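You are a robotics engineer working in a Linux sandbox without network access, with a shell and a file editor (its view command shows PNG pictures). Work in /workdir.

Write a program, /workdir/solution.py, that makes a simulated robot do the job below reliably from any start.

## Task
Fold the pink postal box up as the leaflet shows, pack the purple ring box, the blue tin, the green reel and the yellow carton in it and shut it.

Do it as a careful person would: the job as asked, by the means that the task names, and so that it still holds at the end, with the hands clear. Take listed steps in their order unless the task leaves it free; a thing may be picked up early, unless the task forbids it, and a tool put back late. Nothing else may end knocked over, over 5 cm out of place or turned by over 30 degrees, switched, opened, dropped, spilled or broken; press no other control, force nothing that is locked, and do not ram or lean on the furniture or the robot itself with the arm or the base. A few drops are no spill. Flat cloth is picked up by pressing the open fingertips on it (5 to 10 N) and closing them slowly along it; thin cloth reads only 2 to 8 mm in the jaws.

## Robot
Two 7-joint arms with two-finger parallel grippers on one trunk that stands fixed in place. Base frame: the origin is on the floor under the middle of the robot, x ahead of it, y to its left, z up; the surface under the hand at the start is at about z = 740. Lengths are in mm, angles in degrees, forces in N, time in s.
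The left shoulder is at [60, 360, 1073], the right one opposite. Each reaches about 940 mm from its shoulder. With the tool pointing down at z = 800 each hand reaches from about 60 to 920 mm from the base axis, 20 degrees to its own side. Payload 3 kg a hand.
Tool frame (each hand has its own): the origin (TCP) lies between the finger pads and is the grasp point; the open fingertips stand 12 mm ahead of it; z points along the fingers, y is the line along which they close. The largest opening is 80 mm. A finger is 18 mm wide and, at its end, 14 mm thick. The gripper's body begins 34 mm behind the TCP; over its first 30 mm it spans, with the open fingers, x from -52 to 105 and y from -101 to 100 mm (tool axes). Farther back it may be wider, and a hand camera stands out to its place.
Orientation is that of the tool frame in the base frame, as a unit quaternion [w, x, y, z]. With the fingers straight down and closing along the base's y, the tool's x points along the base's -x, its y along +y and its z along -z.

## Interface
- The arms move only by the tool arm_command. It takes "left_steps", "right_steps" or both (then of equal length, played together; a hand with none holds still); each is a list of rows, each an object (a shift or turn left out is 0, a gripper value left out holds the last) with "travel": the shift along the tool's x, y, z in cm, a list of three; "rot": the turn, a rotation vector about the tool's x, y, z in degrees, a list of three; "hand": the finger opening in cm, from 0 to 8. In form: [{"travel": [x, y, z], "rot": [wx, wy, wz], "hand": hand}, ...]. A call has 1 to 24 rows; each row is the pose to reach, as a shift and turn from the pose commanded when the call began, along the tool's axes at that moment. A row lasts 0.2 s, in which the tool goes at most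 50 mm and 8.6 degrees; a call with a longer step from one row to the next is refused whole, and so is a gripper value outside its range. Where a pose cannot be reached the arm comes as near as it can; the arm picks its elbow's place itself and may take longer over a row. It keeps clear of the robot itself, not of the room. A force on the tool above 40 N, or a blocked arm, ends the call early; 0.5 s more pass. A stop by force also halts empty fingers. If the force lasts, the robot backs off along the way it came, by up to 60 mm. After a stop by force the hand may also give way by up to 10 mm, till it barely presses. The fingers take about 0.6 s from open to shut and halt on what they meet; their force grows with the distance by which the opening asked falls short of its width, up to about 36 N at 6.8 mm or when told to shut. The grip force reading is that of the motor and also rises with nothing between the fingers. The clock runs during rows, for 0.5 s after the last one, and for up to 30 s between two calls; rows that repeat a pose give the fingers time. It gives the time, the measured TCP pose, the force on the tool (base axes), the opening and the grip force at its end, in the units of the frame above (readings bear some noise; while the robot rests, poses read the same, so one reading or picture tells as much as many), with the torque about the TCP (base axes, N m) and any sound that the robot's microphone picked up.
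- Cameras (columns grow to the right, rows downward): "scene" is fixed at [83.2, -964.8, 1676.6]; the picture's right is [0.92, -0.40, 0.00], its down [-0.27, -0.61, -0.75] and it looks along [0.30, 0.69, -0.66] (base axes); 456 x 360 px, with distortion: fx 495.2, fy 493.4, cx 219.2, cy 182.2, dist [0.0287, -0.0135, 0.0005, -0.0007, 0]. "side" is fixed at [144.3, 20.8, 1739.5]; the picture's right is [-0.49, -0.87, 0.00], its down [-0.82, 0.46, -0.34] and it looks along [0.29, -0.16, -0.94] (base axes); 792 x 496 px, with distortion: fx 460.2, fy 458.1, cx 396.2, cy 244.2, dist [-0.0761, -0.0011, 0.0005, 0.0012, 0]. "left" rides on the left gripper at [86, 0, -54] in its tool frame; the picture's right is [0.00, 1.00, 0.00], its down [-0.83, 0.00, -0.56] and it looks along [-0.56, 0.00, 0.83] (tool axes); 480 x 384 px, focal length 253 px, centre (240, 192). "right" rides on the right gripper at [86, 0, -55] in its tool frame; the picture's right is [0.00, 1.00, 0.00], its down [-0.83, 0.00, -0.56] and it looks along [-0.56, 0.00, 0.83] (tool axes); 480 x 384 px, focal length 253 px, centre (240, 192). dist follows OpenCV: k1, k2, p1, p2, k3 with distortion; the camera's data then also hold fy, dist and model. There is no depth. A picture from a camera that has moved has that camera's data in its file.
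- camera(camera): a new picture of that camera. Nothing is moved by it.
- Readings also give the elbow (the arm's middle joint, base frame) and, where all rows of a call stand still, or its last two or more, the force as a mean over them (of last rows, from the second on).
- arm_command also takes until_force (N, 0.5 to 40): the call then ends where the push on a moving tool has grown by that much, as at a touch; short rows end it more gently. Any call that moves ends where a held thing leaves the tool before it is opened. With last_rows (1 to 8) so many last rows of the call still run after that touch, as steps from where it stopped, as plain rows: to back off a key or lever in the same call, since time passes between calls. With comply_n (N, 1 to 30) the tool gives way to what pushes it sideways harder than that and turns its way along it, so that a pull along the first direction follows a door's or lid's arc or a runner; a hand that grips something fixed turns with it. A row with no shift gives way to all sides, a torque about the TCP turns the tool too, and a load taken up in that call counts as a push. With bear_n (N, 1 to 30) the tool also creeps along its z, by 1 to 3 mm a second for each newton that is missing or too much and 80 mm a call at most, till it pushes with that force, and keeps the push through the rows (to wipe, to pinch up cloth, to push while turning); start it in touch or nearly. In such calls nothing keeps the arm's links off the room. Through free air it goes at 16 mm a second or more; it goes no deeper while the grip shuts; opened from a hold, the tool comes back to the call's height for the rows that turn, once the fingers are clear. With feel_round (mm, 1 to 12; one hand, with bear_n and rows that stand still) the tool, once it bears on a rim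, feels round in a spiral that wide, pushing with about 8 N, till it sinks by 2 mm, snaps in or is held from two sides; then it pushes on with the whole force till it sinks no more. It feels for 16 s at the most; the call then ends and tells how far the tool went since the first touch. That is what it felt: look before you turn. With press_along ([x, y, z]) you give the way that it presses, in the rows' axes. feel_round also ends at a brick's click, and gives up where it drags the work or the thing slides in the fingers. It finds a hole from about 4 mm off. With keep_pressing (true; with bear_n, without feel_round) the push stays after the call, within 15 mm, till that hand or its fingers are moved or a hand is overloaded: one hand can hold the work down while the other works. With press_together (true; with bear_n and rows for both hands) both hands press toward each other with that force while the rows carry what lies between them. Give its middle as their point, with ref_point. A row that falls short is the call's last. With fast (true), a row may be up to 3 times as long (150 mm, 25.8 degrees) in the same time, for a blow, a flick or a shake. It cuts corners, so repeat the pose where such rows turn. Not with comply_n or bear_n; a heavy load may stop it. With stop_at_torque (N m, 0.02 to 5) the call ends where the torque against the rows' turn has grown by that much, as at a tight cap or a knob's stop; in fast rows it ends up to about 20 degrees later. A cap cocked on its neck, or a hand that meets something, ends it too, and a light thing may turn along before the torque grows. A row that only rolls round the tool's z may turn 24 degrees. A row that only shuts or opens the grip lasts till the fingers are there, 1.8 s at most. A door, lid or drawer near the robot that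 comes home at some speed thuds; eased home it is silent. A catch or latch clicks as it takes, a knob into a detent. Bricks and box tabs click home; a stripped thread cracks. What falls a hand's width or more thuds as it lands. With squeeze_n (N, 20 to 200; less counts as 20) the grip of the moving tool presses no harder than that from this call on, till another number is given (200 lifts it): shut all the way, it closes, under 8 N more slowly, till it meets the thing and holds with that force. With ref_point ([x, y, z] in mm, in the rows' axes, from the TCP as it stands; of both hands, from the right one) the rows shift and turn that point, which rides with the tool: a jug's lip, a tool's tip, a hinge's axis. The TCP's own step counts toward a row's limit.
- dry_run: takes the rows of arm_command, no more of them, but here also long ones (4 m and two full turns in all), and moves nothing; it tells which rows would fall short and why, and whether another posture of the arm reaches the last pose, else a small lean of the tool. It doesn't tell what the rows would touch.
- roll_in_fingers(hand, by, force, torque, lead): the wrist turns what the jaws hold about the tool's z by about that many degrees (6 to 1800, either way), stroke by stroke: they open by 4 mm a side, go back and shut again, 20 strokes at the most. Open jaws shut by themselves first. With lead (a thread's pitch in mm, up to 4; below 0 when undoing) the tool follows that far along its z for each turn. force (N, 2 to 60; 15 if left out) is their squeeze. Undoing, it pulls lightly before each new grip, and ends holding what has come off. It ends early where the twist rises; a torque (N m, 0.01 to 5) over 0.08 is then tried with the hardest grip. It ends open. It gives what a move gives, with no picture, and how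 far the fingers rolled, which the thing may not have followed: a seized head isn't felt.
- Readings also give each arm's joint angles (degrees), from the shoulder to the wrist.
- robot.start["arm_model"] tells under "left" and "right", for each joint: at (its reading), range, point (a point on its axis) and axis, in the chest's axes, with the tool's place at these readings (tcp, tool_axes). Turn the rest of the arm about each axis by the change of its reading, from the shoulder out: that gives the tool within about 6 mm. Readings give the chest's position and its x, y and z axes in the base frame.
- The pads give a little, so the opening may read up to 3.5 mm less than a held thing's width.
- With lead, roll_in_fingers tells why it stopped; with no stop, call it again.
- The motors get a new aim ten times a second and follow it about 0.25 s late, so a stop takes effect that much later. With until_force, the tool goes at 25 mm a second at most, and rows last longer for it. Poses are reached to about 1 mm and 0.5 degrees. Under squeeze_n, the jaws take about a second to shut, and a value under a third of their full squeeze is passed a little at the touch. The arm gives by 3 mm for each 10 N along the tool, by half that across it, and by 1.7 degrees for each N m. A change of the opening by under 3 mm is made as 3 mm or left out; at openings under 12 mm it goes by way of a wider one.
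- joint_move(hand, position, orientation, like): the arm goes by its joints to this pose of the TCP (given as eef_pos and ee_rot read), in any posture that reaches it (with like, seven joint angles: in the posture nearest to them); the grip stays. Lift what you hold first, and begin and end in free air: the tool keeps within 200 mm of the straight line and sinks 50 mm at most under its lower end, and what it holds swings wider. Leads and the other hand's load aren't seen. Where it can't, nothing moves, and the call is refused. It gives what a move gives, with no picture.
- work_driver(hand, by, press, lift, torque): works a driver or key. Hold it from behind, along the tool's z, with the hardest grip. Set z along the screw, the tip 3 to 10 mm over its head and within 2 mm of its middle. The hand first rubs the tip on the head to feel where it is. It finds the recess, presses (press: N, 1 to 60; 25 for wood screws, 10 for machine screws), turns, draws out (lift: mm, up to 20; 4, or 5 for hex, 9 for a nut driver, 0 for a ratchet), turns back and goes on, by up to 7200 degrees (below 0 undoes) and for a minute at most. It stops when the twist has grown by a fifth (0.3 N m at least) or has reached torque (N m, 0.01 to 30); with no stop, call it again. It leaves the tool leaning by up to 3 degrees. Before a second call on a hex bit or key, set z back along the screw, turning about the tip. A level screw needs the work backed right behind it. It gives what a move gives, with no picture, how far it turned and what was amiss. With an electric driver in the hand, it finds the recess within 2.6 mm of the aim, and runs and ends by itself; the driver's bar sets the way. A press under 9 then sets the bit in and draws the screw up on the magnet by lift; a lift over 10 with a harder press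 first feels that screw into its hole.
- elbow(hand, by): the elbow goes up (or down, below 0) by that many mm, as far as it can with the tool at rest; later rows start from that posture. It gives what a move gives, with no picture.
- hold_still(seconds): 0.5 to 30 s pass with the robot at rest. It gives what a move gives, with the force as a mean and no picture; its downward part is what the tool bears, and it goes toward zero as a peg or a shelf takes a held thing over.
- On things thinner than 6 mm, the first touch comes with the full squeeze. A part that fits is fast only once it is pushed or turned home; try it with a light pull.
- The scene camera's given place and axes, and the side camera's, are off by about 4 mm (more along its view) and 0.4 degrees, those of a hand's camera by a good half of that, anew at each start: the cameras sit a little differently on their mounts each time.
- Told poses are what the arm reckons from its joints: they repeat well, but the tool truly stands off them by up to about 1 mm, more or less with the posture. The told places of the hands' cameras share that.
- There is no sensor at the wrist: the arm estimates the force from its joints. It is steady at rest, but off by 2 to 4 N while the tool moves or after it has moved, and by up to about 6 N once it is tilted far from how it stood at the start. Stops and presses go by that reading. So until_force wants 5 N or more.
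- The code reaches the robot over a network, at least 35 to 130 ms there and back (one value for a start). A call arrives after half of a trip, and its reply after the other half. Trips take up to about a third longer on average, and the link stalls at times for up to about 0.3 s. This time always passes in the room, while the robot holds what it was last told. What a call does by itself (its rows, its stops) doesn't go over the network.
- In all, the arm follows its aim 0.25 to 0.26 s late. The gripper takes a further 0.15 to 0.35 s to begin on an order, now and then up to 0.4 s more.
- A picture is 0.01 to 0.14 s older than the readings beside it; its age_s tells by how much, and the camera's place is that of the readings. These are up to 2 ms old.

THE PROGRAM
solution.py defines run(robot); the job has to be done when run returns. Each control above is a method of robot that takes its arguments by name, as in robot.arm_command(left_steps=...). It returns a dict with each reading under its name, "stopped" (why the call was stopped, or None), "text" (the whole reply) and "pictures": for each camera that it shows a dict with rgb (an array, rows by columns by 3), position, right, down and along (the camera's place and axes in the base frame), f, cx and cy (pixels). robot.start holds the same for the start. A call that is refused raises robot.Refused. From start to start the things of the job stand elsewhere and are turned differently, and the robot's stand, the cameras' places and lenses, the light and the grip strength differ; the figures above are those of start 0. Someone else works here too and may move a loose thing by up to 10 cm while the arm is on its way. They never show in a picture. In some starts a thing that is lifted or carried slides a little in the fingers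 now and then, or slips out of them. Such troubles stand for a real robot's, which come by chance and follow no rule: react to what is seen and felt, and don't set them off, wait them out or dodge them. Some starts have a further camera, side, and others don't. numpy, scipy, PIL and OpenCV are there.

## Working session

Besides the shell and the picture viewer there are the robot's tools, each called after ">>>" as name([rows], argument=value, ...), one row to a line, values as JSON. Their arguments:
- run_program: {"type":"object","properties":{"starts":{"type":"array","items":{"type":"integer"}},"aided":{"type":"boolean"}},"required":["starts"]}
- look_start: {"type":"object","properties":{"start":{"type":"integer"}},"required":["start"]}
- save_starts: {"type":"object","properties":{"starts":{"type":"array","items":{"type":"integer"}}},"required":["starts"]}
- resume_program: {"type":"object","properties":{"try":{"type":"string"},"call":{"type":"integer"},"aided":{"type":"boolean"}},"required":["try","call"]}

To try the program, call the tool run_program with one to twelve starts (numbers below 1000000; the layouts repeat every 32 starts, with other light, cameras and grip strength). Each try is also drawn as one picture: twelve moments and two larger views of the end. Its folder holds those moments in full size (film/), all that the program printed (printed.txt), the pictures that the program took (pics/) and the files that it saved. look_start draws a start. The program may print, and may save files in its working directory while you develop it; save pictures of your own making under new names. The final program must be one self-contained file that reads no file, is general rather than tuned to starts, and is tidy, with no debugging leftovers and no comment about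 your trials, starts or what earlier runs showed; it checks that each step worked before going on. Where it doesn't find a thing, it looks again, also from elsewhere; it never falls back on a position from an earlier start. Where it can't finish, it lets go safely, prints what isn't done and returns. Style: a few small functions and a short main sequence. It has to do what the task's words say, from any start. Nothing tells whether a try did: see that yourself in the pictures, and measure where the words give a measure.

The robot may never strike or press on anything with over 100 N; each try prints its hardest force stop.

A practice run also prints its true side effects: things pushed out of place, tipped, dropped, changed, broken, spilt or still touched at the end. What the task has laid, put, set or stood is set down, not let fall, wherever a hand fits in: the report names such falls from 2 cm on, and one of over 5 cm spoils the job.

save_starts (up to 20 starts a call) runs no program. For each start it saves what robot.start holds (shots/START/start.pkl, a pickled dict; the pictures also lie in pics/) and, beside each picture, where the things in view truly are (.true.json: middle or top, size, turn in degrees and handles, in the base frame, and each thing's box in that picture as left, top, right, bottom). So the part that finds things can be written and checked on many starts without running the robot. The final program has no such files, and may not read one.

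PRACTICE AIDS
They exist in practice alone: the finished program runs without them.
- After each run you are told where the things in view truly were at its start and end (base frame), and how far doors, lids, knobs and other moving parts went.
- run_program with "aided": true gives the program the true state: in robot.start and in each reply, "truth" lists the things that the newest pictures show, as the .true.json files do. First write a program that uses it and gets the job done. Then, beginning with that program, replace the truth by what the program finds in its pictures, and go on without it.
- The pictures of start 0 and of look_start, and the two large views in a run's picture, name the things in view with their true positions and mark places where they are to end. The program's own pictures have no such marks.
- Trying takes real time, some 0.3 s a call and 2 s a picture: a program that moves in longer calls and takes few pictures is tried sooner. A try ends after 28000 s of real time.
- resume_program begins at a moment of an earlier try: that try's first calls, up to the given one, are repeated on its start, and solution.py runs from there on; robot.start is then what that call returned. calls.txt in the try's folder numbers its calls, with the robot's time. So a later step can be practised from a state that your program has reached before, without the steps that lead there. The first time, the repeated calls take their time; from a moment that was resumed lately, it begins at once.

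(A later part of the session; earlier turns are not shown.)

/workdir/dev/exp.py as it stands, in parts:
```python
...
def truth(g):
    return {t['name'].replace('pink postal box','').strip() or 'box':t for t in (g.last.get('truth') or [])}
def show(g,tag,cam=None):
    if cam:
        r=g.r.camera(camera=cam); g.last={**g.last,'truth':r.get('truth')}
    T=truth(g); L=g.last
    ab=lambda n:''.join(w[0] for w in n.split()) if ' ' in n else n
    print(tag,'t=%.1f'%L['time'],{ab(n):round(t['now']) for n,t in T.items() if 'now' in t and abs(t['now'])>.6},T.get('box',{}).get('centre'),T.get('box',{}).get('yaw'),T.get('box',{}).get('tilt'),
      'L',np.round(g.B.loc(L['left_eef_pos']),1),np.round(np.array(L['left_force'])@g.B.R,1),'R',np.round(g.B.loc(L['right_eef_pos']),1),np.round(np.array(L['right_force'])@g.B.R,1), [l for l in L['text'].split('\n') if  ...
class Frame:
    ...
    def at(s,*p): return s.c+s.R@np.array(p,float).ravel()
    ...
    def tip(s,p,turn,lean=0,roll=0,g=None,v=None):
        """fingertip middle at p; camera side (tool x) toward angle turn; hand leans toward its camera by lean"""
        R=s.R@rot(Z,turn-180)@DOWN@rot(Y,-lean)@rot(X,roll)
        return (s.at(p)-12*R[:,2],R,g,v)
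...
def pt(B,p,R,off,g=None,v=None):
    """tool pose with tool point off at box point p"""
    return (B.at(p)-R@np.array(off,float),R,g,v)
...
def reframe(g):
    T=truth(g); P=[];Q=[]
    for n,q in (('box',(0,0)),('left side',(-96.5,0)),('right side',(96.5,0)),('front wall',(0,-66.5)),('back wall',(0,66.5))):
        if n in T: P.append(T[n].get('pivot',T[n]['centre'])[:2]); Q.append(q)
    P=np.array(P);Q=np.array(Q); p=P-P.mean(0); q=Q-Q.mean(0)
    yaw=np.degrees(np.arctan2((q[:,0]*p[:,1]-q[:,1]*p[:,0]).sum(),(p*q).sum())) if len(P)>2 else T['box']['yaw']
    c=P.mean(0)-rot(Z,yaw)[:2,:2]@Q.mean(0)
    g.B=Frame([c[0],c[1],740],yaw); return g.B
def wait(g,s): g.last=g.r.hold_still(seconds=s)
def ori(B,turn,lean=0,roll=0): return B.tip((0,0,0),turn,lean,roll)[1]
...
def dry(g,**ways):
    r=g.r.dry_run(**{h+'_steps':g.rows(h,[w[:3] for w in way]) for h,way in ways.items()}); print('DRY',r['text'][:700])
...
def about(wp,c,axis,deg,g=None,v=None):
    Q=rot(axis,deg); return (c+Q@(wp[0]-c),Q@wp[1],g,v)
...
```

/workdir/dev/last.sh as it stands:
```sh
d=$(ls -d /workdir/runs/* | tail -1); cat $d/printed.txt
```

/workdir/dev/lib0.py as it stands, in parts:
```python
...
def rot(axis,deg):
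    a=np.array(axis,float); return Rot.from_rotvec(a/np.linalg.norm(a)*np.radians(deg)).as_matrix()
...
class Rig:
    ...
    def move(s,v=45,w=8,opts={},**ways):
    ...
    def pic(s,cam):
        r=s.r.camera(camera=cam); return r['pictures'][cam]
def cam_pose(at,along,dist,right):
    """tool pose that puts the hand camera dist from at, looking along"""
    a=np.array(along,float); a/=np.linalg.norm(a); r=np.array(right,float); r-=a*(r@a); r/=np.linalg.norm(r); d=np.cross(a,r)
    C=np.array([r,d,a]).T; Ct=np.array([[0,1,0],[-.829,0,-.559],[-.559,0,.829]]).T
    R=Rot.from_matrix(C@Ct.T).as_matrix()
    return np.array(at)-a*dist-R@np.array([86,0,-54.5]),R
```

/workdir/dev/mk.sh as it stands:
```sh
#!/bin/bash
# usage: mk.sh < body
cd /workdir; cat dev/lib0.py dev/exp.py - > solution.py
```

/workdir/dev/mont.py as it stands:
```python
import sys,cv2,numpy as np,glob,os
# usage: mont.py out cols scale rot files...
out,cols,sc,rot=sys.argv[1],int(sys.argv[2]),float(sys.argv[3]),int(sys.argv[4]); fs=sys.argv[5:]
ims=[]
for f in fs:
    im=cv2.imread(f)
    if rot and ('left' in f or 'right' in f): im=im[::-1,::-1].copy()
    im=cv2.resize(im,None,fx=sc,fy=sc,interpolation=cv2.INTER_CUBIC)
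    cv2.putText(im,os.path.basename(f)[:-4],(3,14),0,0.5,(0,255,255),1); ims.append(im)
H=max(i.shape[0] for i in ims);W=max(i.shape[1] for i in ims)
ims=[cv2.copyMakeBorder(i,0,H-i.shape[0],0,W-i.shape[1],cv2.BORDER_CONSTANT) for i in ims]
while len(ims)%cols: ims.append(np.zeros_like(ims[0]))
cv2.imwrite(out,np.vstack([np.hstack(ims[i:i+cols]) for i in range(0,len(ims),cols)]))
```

>>> resume_program(try="026_start22", call=97, aided=true)

```text
start 22: the program ran to its end; ended at 232 s after 14 calls; force stops 1, the hardest at 44 N; side effects: postal left side is still touched; picture: runs/027_start22/film.png
truly, at the start (base frame, mm): pink postal box middle [580.0, -26.0, 741.0], turned -88.0 degrees; purple ring box middle [626.0, 265.0, 755.0], turned -69.0 degrees; pink postal box inside top [581.0, -26.0, 743.0], turned -88.0 degrees; blue tin middle [763.0, 136.0, 751.0], turned -147.0 degrees; green reel middle [684.0, -227.0, 750.0], turned -128.0 degrees; yellow carton middle [505.0, -239.0, 751.0], turned 91.0 degrees; pink postal box right front ear middle [494.0, -147.0, 741.0], turned to -0.0 degrees (shut 90.0, open 0.0); pink postal box right side middle [584.0, -144.0, 741.0], turned to 0.0 degrees (shut 90.0, open 0.0); pink postal box left back ear middle [662.0, 96.0, 741.0], turned to 0.0 degrees (shut 90.0, open 0.0); pink postal box left side middle [575.0, 92.0, 741.0], turned to 0.0 degrees (shut 90.0, open 0.0); pink postal box left lid wing middle [749.0, 89.0, 741.0], turned to 0.0 degrees (shut 90.0, open 0.0); pink postal box right back ear middle [672.0, -140.0, 741.0], turned to 0.0 degrees (shut 90.0, open 0.0); pink postal box left front ear middle [485.0, 88.0, 741.0], turned to -0.0 degrees (shut 90.0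, open 0.0); pink postal box front wall middle [491.0, -29.0, 741.0], turned to -0.0 degrees (shut 90.0, open 0.0); pink postal box wall top middle [467.0, -30.0, 741.0], turned to -0.0 degrees (shut 90.0, open 0.0); pink postal box inner wall middle [442.0, -31.0, 741.0], turned to 0.0 degrees (shut 90.0, open 0.0)
truly, at the end (base frame, mm): pink postal box middle [582.0, -17.0, 746.0], turned -89.0 degrees; purple ring box middle [626.0, 265.0, 755.0], turned -69.0 degrees; pink postal box inside top [583.0, -17.0, 748.0], turned -89.0 degrees; blue tin middle [763.0, 139.0, 751.0], turned -147.0 degrees; green reel middle [684.0, -227.0, 750.0], turned -128.0 degrees; yellow carton middle [505.0, -239.0, 751.0], turned 91.0 degrees; pink postal box left side middle [580.0, 80.0, 763.0], turned to 90.0 degrees (shut 90.0, open 0.0); pink postal box left back ear middle [644.0, 57.0, 764.0], turned to 90.0 degrees (shut 90.0, open 0.0); pink postal box right side middle [583.0, -113.0, 772.0], turned to 89.0 degrees (shut 90.0, open 0.0); pink postal box right front ear middle [519.0, -86.0, 771.0], turned to 89.5 degrees (shut 90.0, open 0.0); pink postal box right back ear middle [646.0, -87.0, 771.0], turned to 88.8 degrees (shut 90.0, open 0.0); pink postal box wall top middle [518.0, -16.0, 789.0], turned to 86.4 degrees (shut 90.0, open 0.0); pink postal box left front ear middle [517.0, 53.0, 764.0], turned to 89.5 degrees (shut 90.0, open 0.0); pink postal box inner wall middle [522.0, -17.0, 768.0], turned to 92.6 degrees (shut 90.0, open 0.0); pink postal box back wall middle [670.0, -16.0, 746.0], turned to 0.8 degrees (shut 90.0, open 0.0); pink postal box front wall middle [515.0, -17.0, 768.0], turned to 89.3 degrees (shut 90.0, open 0.0)
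truly, parts that move: pink postal box right front ear turns from 90 (shut) to 0 (open) degrees: -0 at the start, -0 to 90.9 on the way, 89.5 at the end; pink postal box right side turns from 90 (shut) to 0 (open) degrees: 0 at the start, 0 to 89 on the way, 89 at the end; pink postal box left back ear turns from 90 (shut) to 0 (open) degrees: 0 at the start, 0 to 90 on the way, 90 at the end; pink postal box left side turns from 90 (shut) to 0 (open) degrees: 0 at the start, 0 to 90.1 on the way, 90 at the end; pink postal box left lid wing turns from 90 (shut) to 0 (open) degrees: 0 at the start, 0 to 0.3 on the way, 0.3 at the end; pink postal box right back ear turns from 90 (shut) to 0 (open) degrees: 0 at the start, 0 to 88.9 on the way, 88.8 at the end; pink postal box left front ear turns from 90 (shut) to 0 (open) degrees: -0 at the start, -0 to 90.1 on the way, 89.5 at the end; pink postal box front wall turns from 90 (shut) to 0 (open) degrees: -0 at the start, -0 to 90.7 on the way, 89.3 at the end
0 [ 89.5  76.6 102.1  89.6  89.5] tab -59.2 2.1 [-62.4  35.4] [-2. -2.] 15.5 0.1 
up [ 89.5  77.1 101.7  89.6  89.5] tab -59.2 2.0 [-63.8  72.3] [-2. -1.] 15.5 0.0 
shut [ 89.5  77.4 101.4  89.6  89.5] tab -59.2 2.0 [-63.7  72.3] [-2. -1.] 0.0 29.4 
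-61 47 [ 89.5  77.6 101.2  89.6  89.5] tab -59.2 2.0 [-61.4  60. ] [-2. -0.] 0.0 29.4 
NOTE ['heard: click, click']
-61 45 [89.4 80.5 98.4 89.6 89.5] tab -59.2 1.7 [-61.5  59.1] [-3.  2.] 0.0 29.6 
-61 43 [89.7 80.5 98.4 89.6 89.9] tab -59.2 1.6 [-61.2  58.9] [-3.  5.] 0.0 29.4 
-61 41 [90.5 80.5 98.4 89.9 90.8] tab -59.2 1.5 [-60.3  58.6] [-3.  9.] 0.0 29.0 
-61 39 [90.6 82.3 96.6 90.1 90.9] tab -59.2 1.3 [-60.1  58.4] [-4. 13.] 0.0 29.3 
-61 37 [90.7 86.  93.  90.1 90.9] tab -59.2 0.9 [-59.9  58.1] [-6. 18.] 0.0 30.2 
off [89.3 86.4 92.6 89.5 89.5] tab -59.2 1.0 [-61.1  67.3] [ 0. -2.] 0.0 29.5 
es: [24.2, 29.0, 10.4, 122.7, -9.6, 28.3, -48.3]
right_elbow: [258.0, -254.9, 1310.0]
right joints allow a turn about the tool's z of: [60.0, -20.0]
chest position: [-0.1, -0.1, 1073.1]
chest axes: [[1.0, 0.0, 0.0001], [0.0, 1.0, 0.0001], [-0.0001, -0.0001, 1.0]]
stops so far: 1, the hardest at 44 N
```

```bash
cd /workdir
tail -16 runs/027_start22/calls.txt
cat >> dev/exp.py <<'E'
def sub(B,x,y,a): return Frame(B.at(x,y,0),B.yaw+a)
def lift(g,me,F,L,cam):
    """friction lift of the panel that lies along +x of F"""
    s=-cam; off=(0,14*s,12); R=ori(F,90*cam,0,3*s)
    g.move(**{me:[pt(F,(L+6.5,0,20),R,off,0),pt(F,(L+6.5,0,5),R,off,v=8),pt(F,(L+6.5,0,-1),R,off,v=2)]})
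    way=[pt(F,(L-6,0,-1),R,off,v=3)]
    for a in range(5,46,5):
        t=np.radians(a); way.append(pt(F,((L-6)*np.cos(t),0,(L-3)*np.sin(t)),ori(F,90*cam,0,s*(3+min(15,max(0,a-12)))),off,v=2))
    g.move(**{me:way}); show(g,'lifted')
    g.move(**{me:[pt(F,(L+10,0,26),way[-1][1],off,v=8),pt(F,(L+10,0,70),R,off)]}); show(g,'off')
E
dev/mk.sh <<'E'
def run(robot):
    g=Rig(robot); B=g.B=Frame((585,-23,740),-88)
    g.move(right=[B.tip((56,-61,120),0,g=0,v=20),B.tip((220,-61,220),0)]); show(g,'0','side')
    B=reframe(g)
    p,R=g.cmd['left']
    g.move(left=[(p+B.R@[0,-90,1],R,None,12)]); g.move(left=[(p+B.R@[0,-90,0],R,24,12)]*3); show(g,'slid','side'); B=reframe(g)
    G=lambda d,w,v=None:(lambda q:(q[0]-d*q[1][:,2],q[1],w,v))(B.tip((-96.5,-5,20),90,-38))
    g.move(left=[B.tip((-96.5,35,70),90,g=24,v=20),G(60,24),G(0,24,15)]); g.move(left=[G(0,0)]*4); show(g,'grip'); print(g.last['left_opening'])
    c=B.at(0,66.5,1.5); ax=B.R@[-1,0,0]
    way=[about(G(0,0),c,ax,a,v=15) for a in range(0,89,8)]
    dry(g,left=way)
    g.move(left=way); show(g,'tilted'); wait(g,1)
    g.move(left=[about(G(0,0),c,ax,a,v=15) for a in range(80,47,-8)]); show(g,'back')
    g.move(left=[about(G(0,0),c,ax,48,g=24)]*4+[about(G(60,0),c,ax,48,v=15),B.tip((-200,50,200),180)]); show(g,'free','side'); g.pic('scene')
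    print(truth(g))
E
```

```text
96 211.2 s arm_command
97 212.9 s arm_command
98 214.9 s arm_command
99 216.8 s arm_command
100 218.0 s arm_command
101 219.3 s arm_command
102 220.3 s arm_command
103 221.3 s arm_command
104 222.4 s arm_command
105 223.4 s arm_command
106 224.5 s arm_command
107 226.1 s arm_command
108 227.3 s arm_command
109 229.0 s arm_command
110 231.9 s arm_command
111 232.1 s camera
```

>>> resume_program(try="027_start22", call=107, aided=true)

```text
start 22: the program ran to its end; ended at 249 s after 14 calls; force stops 0; side effects: none; picture: runs/028_start22/film.png
truly, at the start (base frame, mm): pink postal box middle [580.0, -26.0, 741.0], turned -88.0 degrees; purple ring box middle [626.0, 265.0, 755.0], turned -69.0 degrees; pink postal box inside top [581.0, -26.0, 743.0], turned -88.0 degrees; blue tin middle [763.0, 136.0, 751.0], turned -147.0 degrees; green reel middle [684.0, -227.0, 750.0], turned -128.0 degrees; yellow carton middle [505.0, -239.0, 751.0], turned 91.0 degrees; pink postal box right front ear middle [494.0, -147.0, 741.0], turned to -0.0 degrees (shut 90.0, open 0.0); pink postal box right side middle [584.0, -144.0, 741.0], turned to 0.0 degrees (shut 90.0, open 0.0); pink postal box left back ear middle [662.0, 96.0, 741.0], turned to 0.0 degrees (shut 90.0, open 0.0); pink postal box left side middle [575.0, 92.0, 741.0], turned to 0.0 degrees (shut 90.0, open 0.0); pink postal box left lid wing middle [749.0, 89.0, 741.0], turned to 0.0 degrees (shut 90.0, open 0.0); pink postal box right back ear middle [672.0, -140.0, 741.0], turned to 0.0 degrees (shut 90.0, open 0.0); pink postal box left front ear middle [485.0, 88.0, 741.0], turned to -0.0 degrees (shut 90.0, open 0.0); pink postal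 box front wall middle [491.0, -29.0, 741.0], turned to -0.0 degrees (shut 90.0, open 0.0); pink postal box wall top middle [467.0, -30.0, 741.0], turned to -0.0 degrees (shut 90.0, open 0.0); pink postal box inner wall middle [442.0, -31.0, 741.0], turned to 0.0 degrees (shut 90.0, open 0.0)
truly, at the end (base frame, mm): pink postal box middle [514.0, -25.0, 782.0], turned -87.0 degrees; purple ring box middle [626.0, 265.0, 755.0], turned -69.0 degrees; pink postal box inside top [516.0, -25.0, 782.0], turned -87.0 degrees; blue tin middle [763.0, 136.0, 751.0], turned -147.0 degrees; green reel middle [684.0, -227.0, 750.0], turned -128.0 degrees; yellow carton middle [505.0, -239.0, 751.0], turned 91.0 degrees; pink postal box left side middle [522.0, 72.0, 799.0], turned to 90.6 degrees (shut 90.0, open 0.0); pink postal box left front ear middle [473.0, 42.0, 837.0], turned to 89.6 degrees (shut 90.0, open 0.0); pink postal box right side middle [532.0, -121.0, 799.0], turned to 89.0 degrees (shut 90.0, open 0.0); pink postal box wall top middle [490.0, -26.0, 855.0], turned to 86.4 degrees (shut 90.0, open 0.0); pink postal box left back ear middle [574.0, 50.0, 760.0], turned to 89.2 degrees (shut 90.0, open 0.0); pink postal box front wall middle [474.0, -27.0, 840.0], turned to 89.3 degrees (shut 90.0, open 0.0); pink postal box inner wall middle [480.0, -26.0, 836.0], turned to 92.7 degrees (shut 90.0, open 0.0); pink postal box left lid wing middle [669.0, 91.0, 742.0], turned to 0.3 degrees (shut 90.0, open 0.0); pink postal box right back ear middle [581.0, -94.0, 760.0], turned to 88.2 degrees (shut 90.0, open 0.0); pink postal box back wall middle [588.0, -21.0, 741.0], turned to 37.4 degrees (shut 90.0, open 0.0)
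truly, parts that move: pink postal box right front ear turns from 90 (shut) to 0 (open) degrees: -0 at the start, -0 to 90.9 on the way, 89.5 at the end; pink postal box right side turns from 90 (shut) to 0 (open) degrees: 0 at the start, 0 to 89 on the way, 89 at the end; pink postal box left back ear turns from 90 (shut) to 0 (open) degrees: 0 at the start, 0 to 90 on the way, 89.2 at the end; pink postal box left side turns from 90 (shut) to 0 (open) degrees: 0 at the start, 0 to 90.6 on the way, 90.6 at the end; pink postal box left lid wing turns from 90 (shut) to 0 (open) degrees: 0 at the start, 0 to 0.3 on the way, 0.3 at the end; pink postal box right back ear turns from 90 (shut) to 0 (open) degrees: 0 at the start, 0 to 88.8 on the way, 88.2 at the end; pink postal box left front ear turns from 90 (shut) to 0 (open) degrees: -0 at the start, -0 to 90.1 on the way, 89.6 at the end; pink postal box front wall turns from 90 (shut) to 0 (open) degrees: -0 at the start, -0 to 90.7 on the way, 89.3 at the end
aw': -128.0, 'tilt': 0, 'foot_top_z': [740.0, 760.0]}, 'yellow carton': {'name': 'yellow carton', 'centre': [505.0, -239.0, 751.0], 'size': [50.0, 36.0, 22.0], 'yaw': 91.0, 'tilt': 0, 'foot_top_z': [740.0, 762.0]}, 'left side': {'name': 'pink postal box left side', 'centre': [522.0, 72.0, 799.0], 'moves': 'turns', 'axis': [0.79, 0.04, -0.61], 'pivot': [509.0, 72.0, 782.0], 'now': 90.6, 'shut_open': [90.0, 0.0]}, 'left front ear': {'name': 'pink postal box left front ear', 'centre': [473.0, 42.0, 837.0], 'handles': [[468.0, 21.0, 830.0]], 'moves': 'turns', 'axis': [0.61, 0.02, 0.79], 'pivot': [472.0, 70.0, 838.0], 'now': 89.6, 'shut_open': [90.0, 0.0]}, 'right front ear': {'name': 'pink postal box right front ear', 'centre': [480.0, -96.0, 838.0], 'handles': [[477.0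, -76.0, 835.0]], 'moves': 'turns', 'axis': [-0.61, -0.01, -0.79], 'pivot': [482.0, -123.0, 838.0], 'now': 89.5, 'shut_open': [90.0, 0.0]}, 'right side': {'name': 'pink postal box right side', 'centre': [532.0, -121.0, 799.0], 'moves': 'turns', 'axis': [-0.79, -0.04, 0.61], 'pivot': [519.0, -121.0, 782.0], 'now': 89.0, 'shut_open': [90.0, 0.0]}, 'wall top': {'name': 'pink postal box wall top', 'centre': [490.0, -26.0, 855.0], 'moves': 'turns', 'axis': [-0.05, 1.0, 0.0], 'pivot': [487.0, -26.0, 857.0], 'now': 86.4, 'shut_open': [90.0, 0.0]}, 'left back ear': {'name': 'pink postal box left back ear', 'centre': [574.0, 50.0, 760.0], 'handles': [[569.0, 32.0, 753.0]], 'moves': 'turns', 'axis': [-0.61, -0.02, -0.79], 'pivot': [573.0, 74.0, 761.0], 'now': 89.2, 'shut_open': [90.0, 0.0]}, 'front wall': {'name': 'pink postal box front wall', 'centre': [474.0, -27.0, 840.0], 'moves': 'turns', 'axis': [-0.05, 1.0, 0.0], 'pivot': [461.0, -27.0, 822.0], 'now': 89.3, 'shut_open': [90.0, 0.0]}, 'inner wall': {'name': 'pink postal box inner wall', 'centre': [480.0, -26.0, 836.0], 'handles': [[472.0, -27.0, 825.0]], 'moves': 'turns', 'axis': [-0.05, 1.0, 0.0], 'pivot': [492.0, -26.0, 853.0], 'now': 92.7, 'shut_open': [90.0, 0.0]}, 'left lid wing': {'name': 'pink postal box left lid wing', 'centre': [669.0, 91.0, 742.0], 'handles': [[678.0, 102.0, 742.0]], 'moves': 'turns', 'axis': [1.0, 0.05, 0.0], 'pivot': [667.0, 75.0, 741.0], 'now': 0.3, 'shut_open': [90.0, 0.0]}, 'right back ear': {'name': 'pink postal box right back ear', 'centre': [581.0, -94.0, 760.0], 'handles': [[579.0, -76.0, 757.0]], 'moves': 'turns', 'axis': [0.61, 0.01, 0.79], 'pivot': [582.0, -118.0, 761.0], 'now': 88.2, 'shut_open': [90.0, 0.0]}}
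```

```bash
cd /workdir; bash dev/last.sh | cut -c1-420 | head -12; ls runs/028_start22/pics; tail -3 runs/028_start22/calls.txt
```

```text
0 t=228.6 {'ls': 90, 'lbe': 90, 'lfe': 90, 'iw': 93, 'wt': 86, 'fw': 89, 'rbe': 89} [585.0, -23.0, 742.0] -88.0 0 L [-97.5  34.8  26.7] [ 0.6 -0.1 -0.4] R [220.8 -62.  232.6] [-0.1  0.  -1.5] []
slid t=232.2 {'ls': 90, 'lbe': 90, 'lfe': 90, 'iw': 93, 'wt': 86, 'fw': 89, 'rbe': 89} [496.0, -25.0, 742.0] -88.0 0 L [-97.1 -54.9  26.6] [-0.  -0.6  2.2] R [220.4 -62.4 232.7] [ 0.3  0.8 -0.8] []
grip t=237.2 {'ls': 90, 'lfe': 90, 'lbe': 90, 'iw': 93, 'wt': 86, 'fw': 89, 'rfe': 90, 'rbe': 89} [497.0, -25.0, 742.0] -88.0 0 L [-96.8 -12.5  29.9] [ 1.8 -1.9  2.4] R [220.9  27.  232.5] [-1.8 -0.6 -0.8] []
2.7
DRY every row is in reach
tilted t=240.4 {'ls': 91, 'lfe': 90, 'lbe': 89, 'iw': 93, 'wt': 86, 'fw': 89, 'bw': 86, 'rfe': 90} [564.0, -23.0, 808.0] -87.0 86 L [-96.1  93.9  84. ] [-1.4 -1.5  3. ] R [220.9  26.9 232.5] [-0.9 -1.2 -2.4] []
back t=243.7 {'ls': 91, 'lfe': 90, 'lbe': 89, 'iw': 93, 'wt': 86, 'fw': 89, 'bw': 46, 'rfe': 90, 'rbe': 88} [521.0, -24.0, 790.0] -87.0 47 L [-96.6  34.8  79.4] [0.8 1.  0.3] R [220.9  27.  232.4] [ 0.6 -0.3 -1. ] []
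free t=248.8 {'ls': 91, 'lfe': 90, 'rfe': 90, 'rs': 89, 'wt': 86, 'lbe': 89, 'fw': 89, 'iw': 93, 'rbe': 88} [514.0, -25.0, 782.0] -87.0 37 L [-200.1   50.2  212.1] [ 1.4 -2.3  0. ] R [220.8  27.  232.5] [-1.   0.  -2.2] []
{'box': {'name': 'pink postal box', 'centre': [514.0, -25.0, 782.0], 'size': [193.0, 133.0, 3.0], 'yaw': -87.0, 'tilt': 37, 'foot_top_z': [740.0, 823.0]}, 'purple ring box': {'name': 'purple ring box', 'centre': [626.0, 265.0, 755.0], 'size': [42.0, 42.0, 30.0], 'yaw': -69.0, 'tilt': 0, 'foot_top_z': [740.0, 770.0]}, 'inside': {'name': 'pink postal box inside', 'top': [516.0, -25.0, 782.0], 'size': [166.0, 96.0], 'ya
149_side.json
149_side.png
152_side.json
152_side.png
162_side.json
162_side.png
163_scene.json
163_scene.png
119 248.8 s arm_command
120 248.9 s camera
121 249.0 s camera
```

View /workdir/runs/028_start22/film.png

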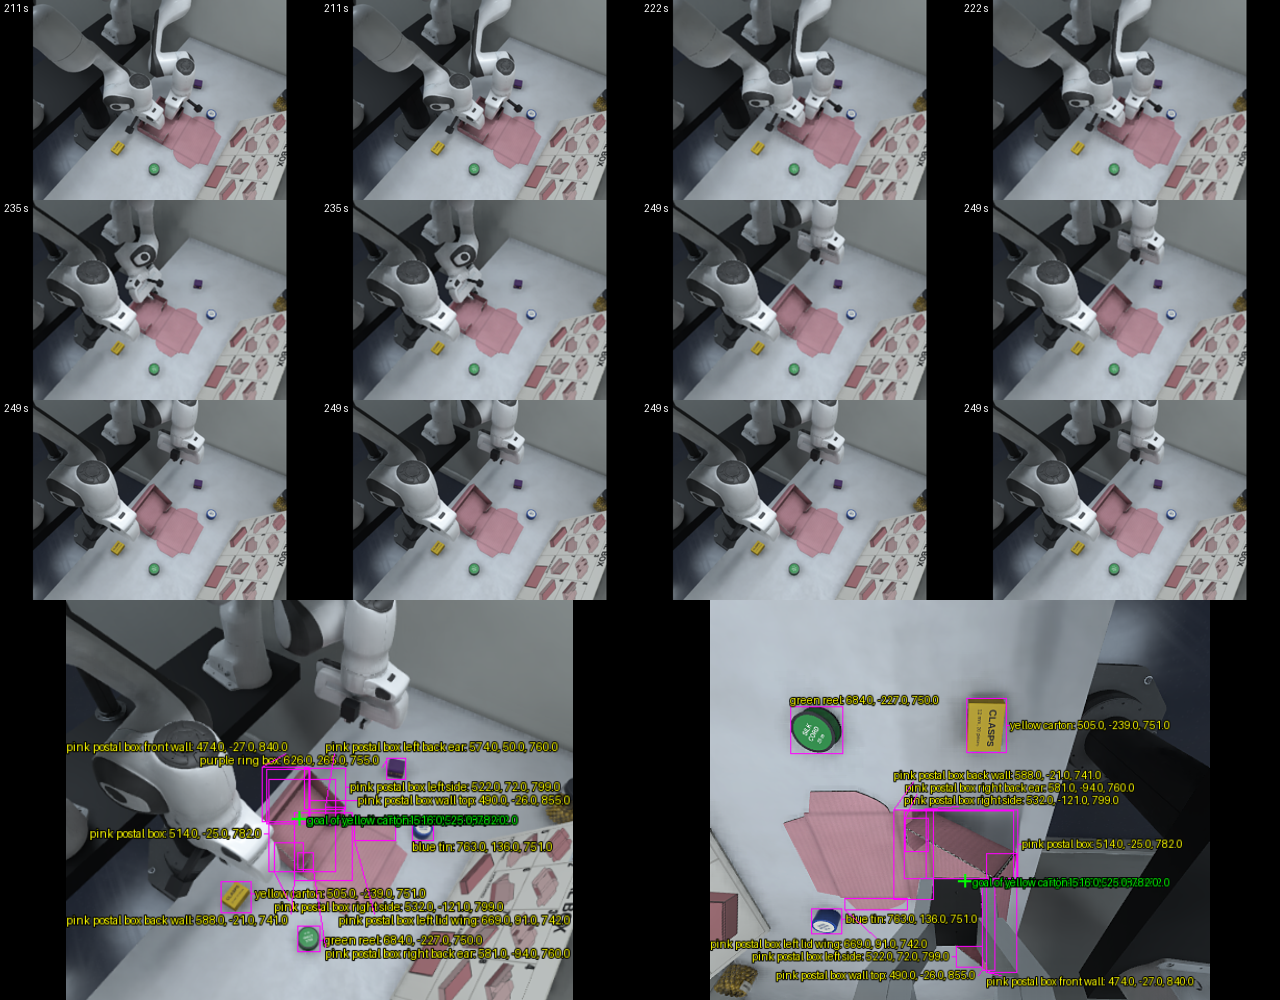

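```bash
cd /workdir; cat >> dev/exp.py <<'E'
def lidframe(g):
    T=truth(g); n='left lid wing' if 'left lid wing' in T else 'right lid wing'
    p=np.array(T['back wall']['pivot']); a=np.array(T['back wall']['axis']); yaw=np.degrees(np.arctan2(a[1],a[0]))
    c=p-rot(Z,yaw)@[0,66.5,0]; g.B=Frame([c[0],c[1],740],yaw); print('frame',c,yaw); return g.B
def sweep_point(a,L,r):
    t=np.radians(a)
    if a<=90: return np.array([L*np.cos(t)+1.5*np.sin(t),0,min(L*np.sin(t)-6,r)])
    return np.array([r*np.cos(t)+1.5*np.sin(t),0,1.5+r*np.sin(t)-1.5*np.cos(t)])
E
dev/mk.sh <<'E'
def run(robot):
    g=Rig(robot); g.B=Frame((500,-25,740),-87)
    g.move(right=[cam_pose(g.B.at(0,150,0),g.B.R@[-.5,0,-1],330,g.B.R@[0,-1,0])]); show(g,'0','right'); B=lidframe(g)
    H=lambda z,v=None:B.tip((-55,180,z),180,15,g=50,v=v)
    F=sub(B,50,233,90)
    g.move(left=[H(90)],right=[B.tip((50,290,90),0,g=0)])
    g.move(left=[H(20,20),H(8,5),H(-4,2)]); show(g,'held')
    lift(g,'right',F,35,-1)
    R=ori(F,270); w=60
    P=lambda p,v=6:pt(F,p,R,(0,w/2,12),w,v)
    g.move(right=[P((45,0,70),30),P((45,0,15),15),P((45,0,4),4)])
    for aa in ((15,25,35,45,60),(75,90,110,130,150),(165,175,180)):
        g.move(right=[P(np.maximum(sweep_point(a,35,22),(-99,0,4))) for a in aa]); show(g,'flap')
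    wait(g,3); show(g,'held')
    g.move(right=[P(sweep_point(a,35,22),10) for a in (160,130,100,85)]+[P((10,0,80),20)]); show(g,'flap off')
    g.move(left=[H(90,20)]); show(g,'end')
E
```

```text
(no output)
```

>>> resume_program(try="028_start22", call=121, aided=true)

```text
start 22: the program crashed; ended at 261 s after 7 calls; force stops 0; side effects: postal lid is still touched; picture: runs/029_start22/film.png
truly, at the start (base frame, mm): pink postal box middle [580.0, -26.0, 741.0], turned -88.0 degrees; purple ring box middle [626.0, 265.0, 755.0], turned -69.0 degrees; pink postal box inside top [581.0, -26.0, 743.0], turned -88.0 degrees; blue tin middle [763.0, 136.0, 751.0], turned -147.0 degrees; green reel middle [684.0, -227.0, 750.0], turned -128.0 degrees; yellow carton middle [505.0, -239.0, 751.0], turned 91.0 degrees; pink postal box right front ear middle [494.0, -147.0, 741.0], turned to -0.0 degrees (shut 90.0, open 0.0); pink postal box right side middle [584.0, -144.0, 741.0], turned to 0.0 degrees (shut 90.0, open 0.0); pink postal box left back ear middle [662.0, 96.0, 741.0], turned to 0.0 degrees (shut 90.0, open 0.0); pink postal box left side middle [575.0, 92.0, 741.0], turned to 0.0 degrees (shut 90.0, open 0.0); pink postal box left lid wing middle [749.0, 89.0, 741.0], turned to 0.0 degrees (shut 90.0, open 0.0); pink postal box right back ear middle [672.0, -140.0, 741.0], turned to 0.0 degrees (shut 90.0, open 0.0); pink postal box left front ear middle [485.0, 88.0, 741.0], turned to -0.0 degrees (shut 90.0, open 0.0); pink postal box front wall middle [491.0, -29.0, 741.0], turned to -0.0 degrees (shut 90.0, open 0.0); pink postal box wall top middle [467.0, -30.0, 741.0], turned to -0.0 degrees (shut 90.0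, open 0.0); pink postal box inner wall middle [442.0, -31.0, 741.0], turned to 0.0 degrees (shut 90.0, open 0.0)
truly, at the end (base frame, mm): pink postal box middle [562.0, -21.0, 761.0], turned -88.0 degrees; purple ring box middle [626.0, 265.0, 755.0], turned -69.0 degrees; pink postal box inside top [564.0, -21.0, 762.0], turned -88.0 degrees; blue tin middle [763.0, 136.0, 751.0], turned -147.0 degrees; green reel middle [684.0, -227.0, 750.0], turned -128.0 degrees; yellow carton middle [505.0, -239.0, 751.0], turned 91.0 degrees; pink postal box left lid wing middle [729.0, 92.0, 749.0], turned to 0.3 degrees (shut 90.0, open 0.0); pink postal box left back ear middle [627.0, 53.0, 763.0], turned to 89.1 degrees (shut 90.0, open 0.0); pink postal box lid middle [730.0, -16.0, 749.0], turned to -0.5 degrees (shut 90.0, open 0.0); pink postal box back wall middle [647.0, -18.0, 743.0], turned to 21.0 degrees (shut 90.0, open 0.0); pink postal box lid flap middle [808.0, -13.0, 754.0], turned to 0.4 degrees (shut 90.0, open 0.0); pink postal box right lid wing middle [736.0, -124.0, 749.0], turned to 0.3 degrees (shut 90.0, open 0.0); pink postal box left side middle [565.0, 75.0, 781.0], turned to 90.5 degrees (shut 90.0, open 0.0); leaflet middle [976.0, -27.0, 873.0], turned -92.0 degrees; pink postal box right back ear middle [632.0, -91.0, 763.0], turned to 88.2 degrees (shut 90.0, open 0.0); pink postal box left front ear middle [505.0, 46.0, 799.0], turned to 89.6 degrees (shut 90.0, open 0.0)
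truly, parts that move: pink postal box right front ear turns from 90 (shut) to 0 (open) degrees: -0 at the start, -0 to 89.5 on the way, 89.5 at the end; pink postal box right side turns from 90 (shut) to 0 (open) degrees: 0 at the start, 0 to 89 on the way, 89 at the end; pink postal box left back ear turns from 90 (shut) to 0 (open) degrees: 0 at the start, 0 to 90 on the way, 89.1 at the end; pink postal box left side turns from 90 (shut) to 0 (open) degrees: 0 at the start, 0 to 90.5 on the way, 90.5 at the end; pink postal box left lid wing turns from 90 (shut) to 0 (open) degrees: 0 at the start, 0 to 0.3 on the way, 0.3 at the end; pink postal box right back ear turns from 90 (shut) to 0 (open) degrees: 0 at the start, 0 to 88.8 on the way, 88.2 at the end; pink postal box left front ear turns from 90 (shut) to 0 (open) degrees: -0 at the start, -0 to 89.6 on the way, 89.6 at the end; pink postal box front wall turns from 90 (shut) to 0 (open) degrees: -0 at the start, -0 to 89.3 on the way, 89.3 at the end
0 t=251.5 {'rbe': 88, 'ls': 90, 'rs': 89, 'bw': 21, 'lfe': 90, 'lbe': 89, 'wt': 86} [559.0, -21.0, 741.0] -88.0 0 L [-199.    49.   211.7] [ 1.4 -0.8  1.6] R [ 70.3 149.4 229.9] [-1.7 -1.4 -2.2] []
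frame [558.52990482 -20.99410286 741.        ] -88.28164199834454
NOTE ['right hand out of reach, approached as far as the arm can: row 5 (row 5: the arm is stretched; short by 7.0 mm and 0.0 degrees)']
held t=257.6 {'lbe': 89, 'bw': 21, 'ls': 90, 'rbe': 88, 'lfe': 90} [562.0, -21.0, 760.0] -88.0 17 L [-85.5 147.5  25.5] [ 1.1 -1.3  1.8] R [ 54.7 251.2 128.1] [-0.4 -1.2 -1.1] []
NOTE ['right hand out of reach, approached as far as the arm can: row 1 (row 1: the arm is stretched; short by 30.0 mm and 1.0 degrees)']
NOTE ['right hand out of reach, approached as far as the arm can: row 7 (row 7: the arm is stretched; short by 4.0 mm and 0.0 degrees)']
Traceback (most recent call last):
  File "solution.py", line 188, in run
    lift(g,'right',F,35,-1)
    ~~~~^^^^^^^^^^^^^^^^^^^
  File "solution.py", line 171, in lift
    g.move(**{me:way}); show(g,'lifted')
    ~~~~~~^^^^^^^^^^^^
  File "solution.py", line 41, in move
    s.last=s.r.arm_command(**{h+'_steps':s.rows(h,d[i:i+24]) for h,d in D.items()},**opts)
           ~~~~~~~~~~~~~~~^^^^^^^^^^^^^^^^^^^^^^^^^^^^^^^^^^^^^^^^^^^^^^^^^^^^^^^^^^^^^^^^
Refused: row 1 steps farther than a row can; nothing moved
```

View /workdir/runs/029_start22/film.png

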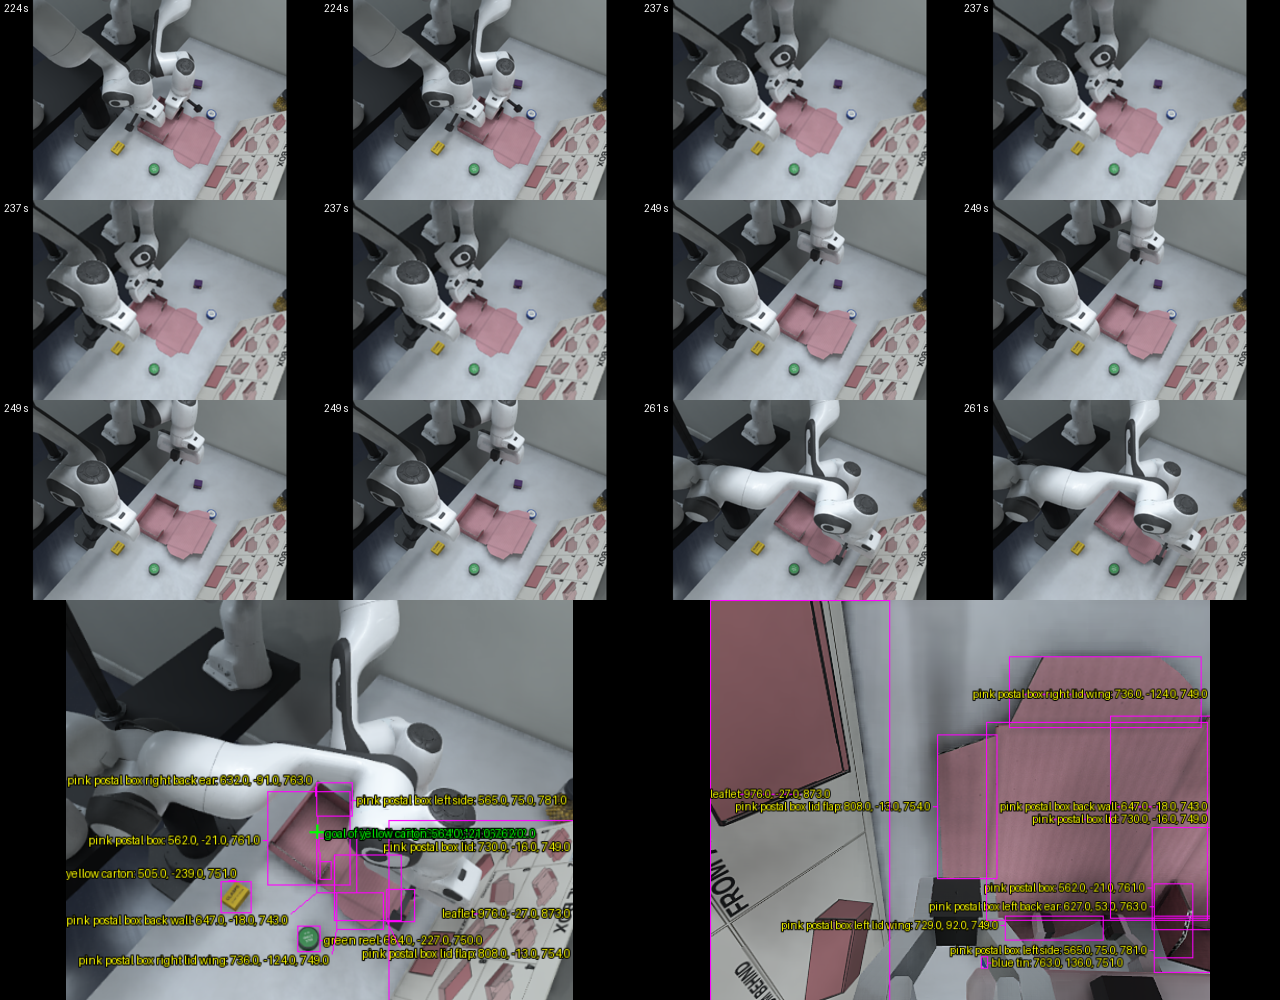

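```bash
cd /workdir; tail -9 runs/029_start22/calls.txt; ls runs/029_start22/film runs/029_start22/pics
```

```text
119 248.8 s arm_command
120 248.9 s camera
121 249.0 s camera
122 251.5 s arm_command
123 251.6 s camera
124 254.4 s arm_command
125 257.6 s arm_command
126 258.5 s arm_command
127 260.7 s arm_command
runs/029_start22/film:
00_224s.png
01_224s.png
02_237s.png
03_237s.png
04_237s.png
05_237s.png
06_249s.png
07_249s.png
08_249s.png
09_249s.png
10_261s.png
11_261s.png

runs/029_start22/pics:
164_scene.json
164_scene.png
166_right.json
166_right.png
```

```bash
cd /workdir; ls runs/028_start22/film; python dev/mont.py pics/m.png 2 1.3 0 runs/028_start22/film/04_235s.png runs/029_start22/film/02_237s.png runs/028_start22/film/06_249s.png runs/029_start22/film/06_249s.png; sed -n 105,125p runs/028_start22/calls.txt;  sed -n 105,125p runs/029_start22/calls.txt
```

```text
00_211s.png
01_211s.png
02_222s.png
03_222s.png
04_235s.png
05_235s.png
06_249s.png
07_249s.png
08_249s.png
09_249s.png
10_249s.png
11_249s.png
105 223.4 s arm_command
106 224.5 s arm_command
107 226.1 s arm_command
108 228.6 s arm_command
109 228.7 s camera
110 231.0 s arm_command
111 232.2 s arm_command
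112 232.3 s camera
113 235.4 s arm_command
114 237.2 s arm_command
115 237.4 s dry_run
116 240.4 s arm_command
117 242.1 s hold_still
118 243.7 s arm_command
119 248.8 s arm_command
120 248.9 s camera
121 249.0 s camera
105 223.4 s arm_command
106 224.5 s arm_command
107 226.1 s arm_command
108 228.6 s arm_command
109 228.7 s camera
110 231.0 s arm_command
111 232.2 s arm_command
112 232.3 s camera
113 235.4 s arm_command
114 237.2 s arm_command
115 237.4 s dry_run
116 240.4 s arm_command
117 242.1 s hold_still
118 243.7 s arm_command
119 248.8 s arm_command
120 248.9 s camera
121 249.0 s camera
122 251.5 s arm_command
123 251.6 s camera
124 254.4 s arm_command
125 257.6 s arm_command
```

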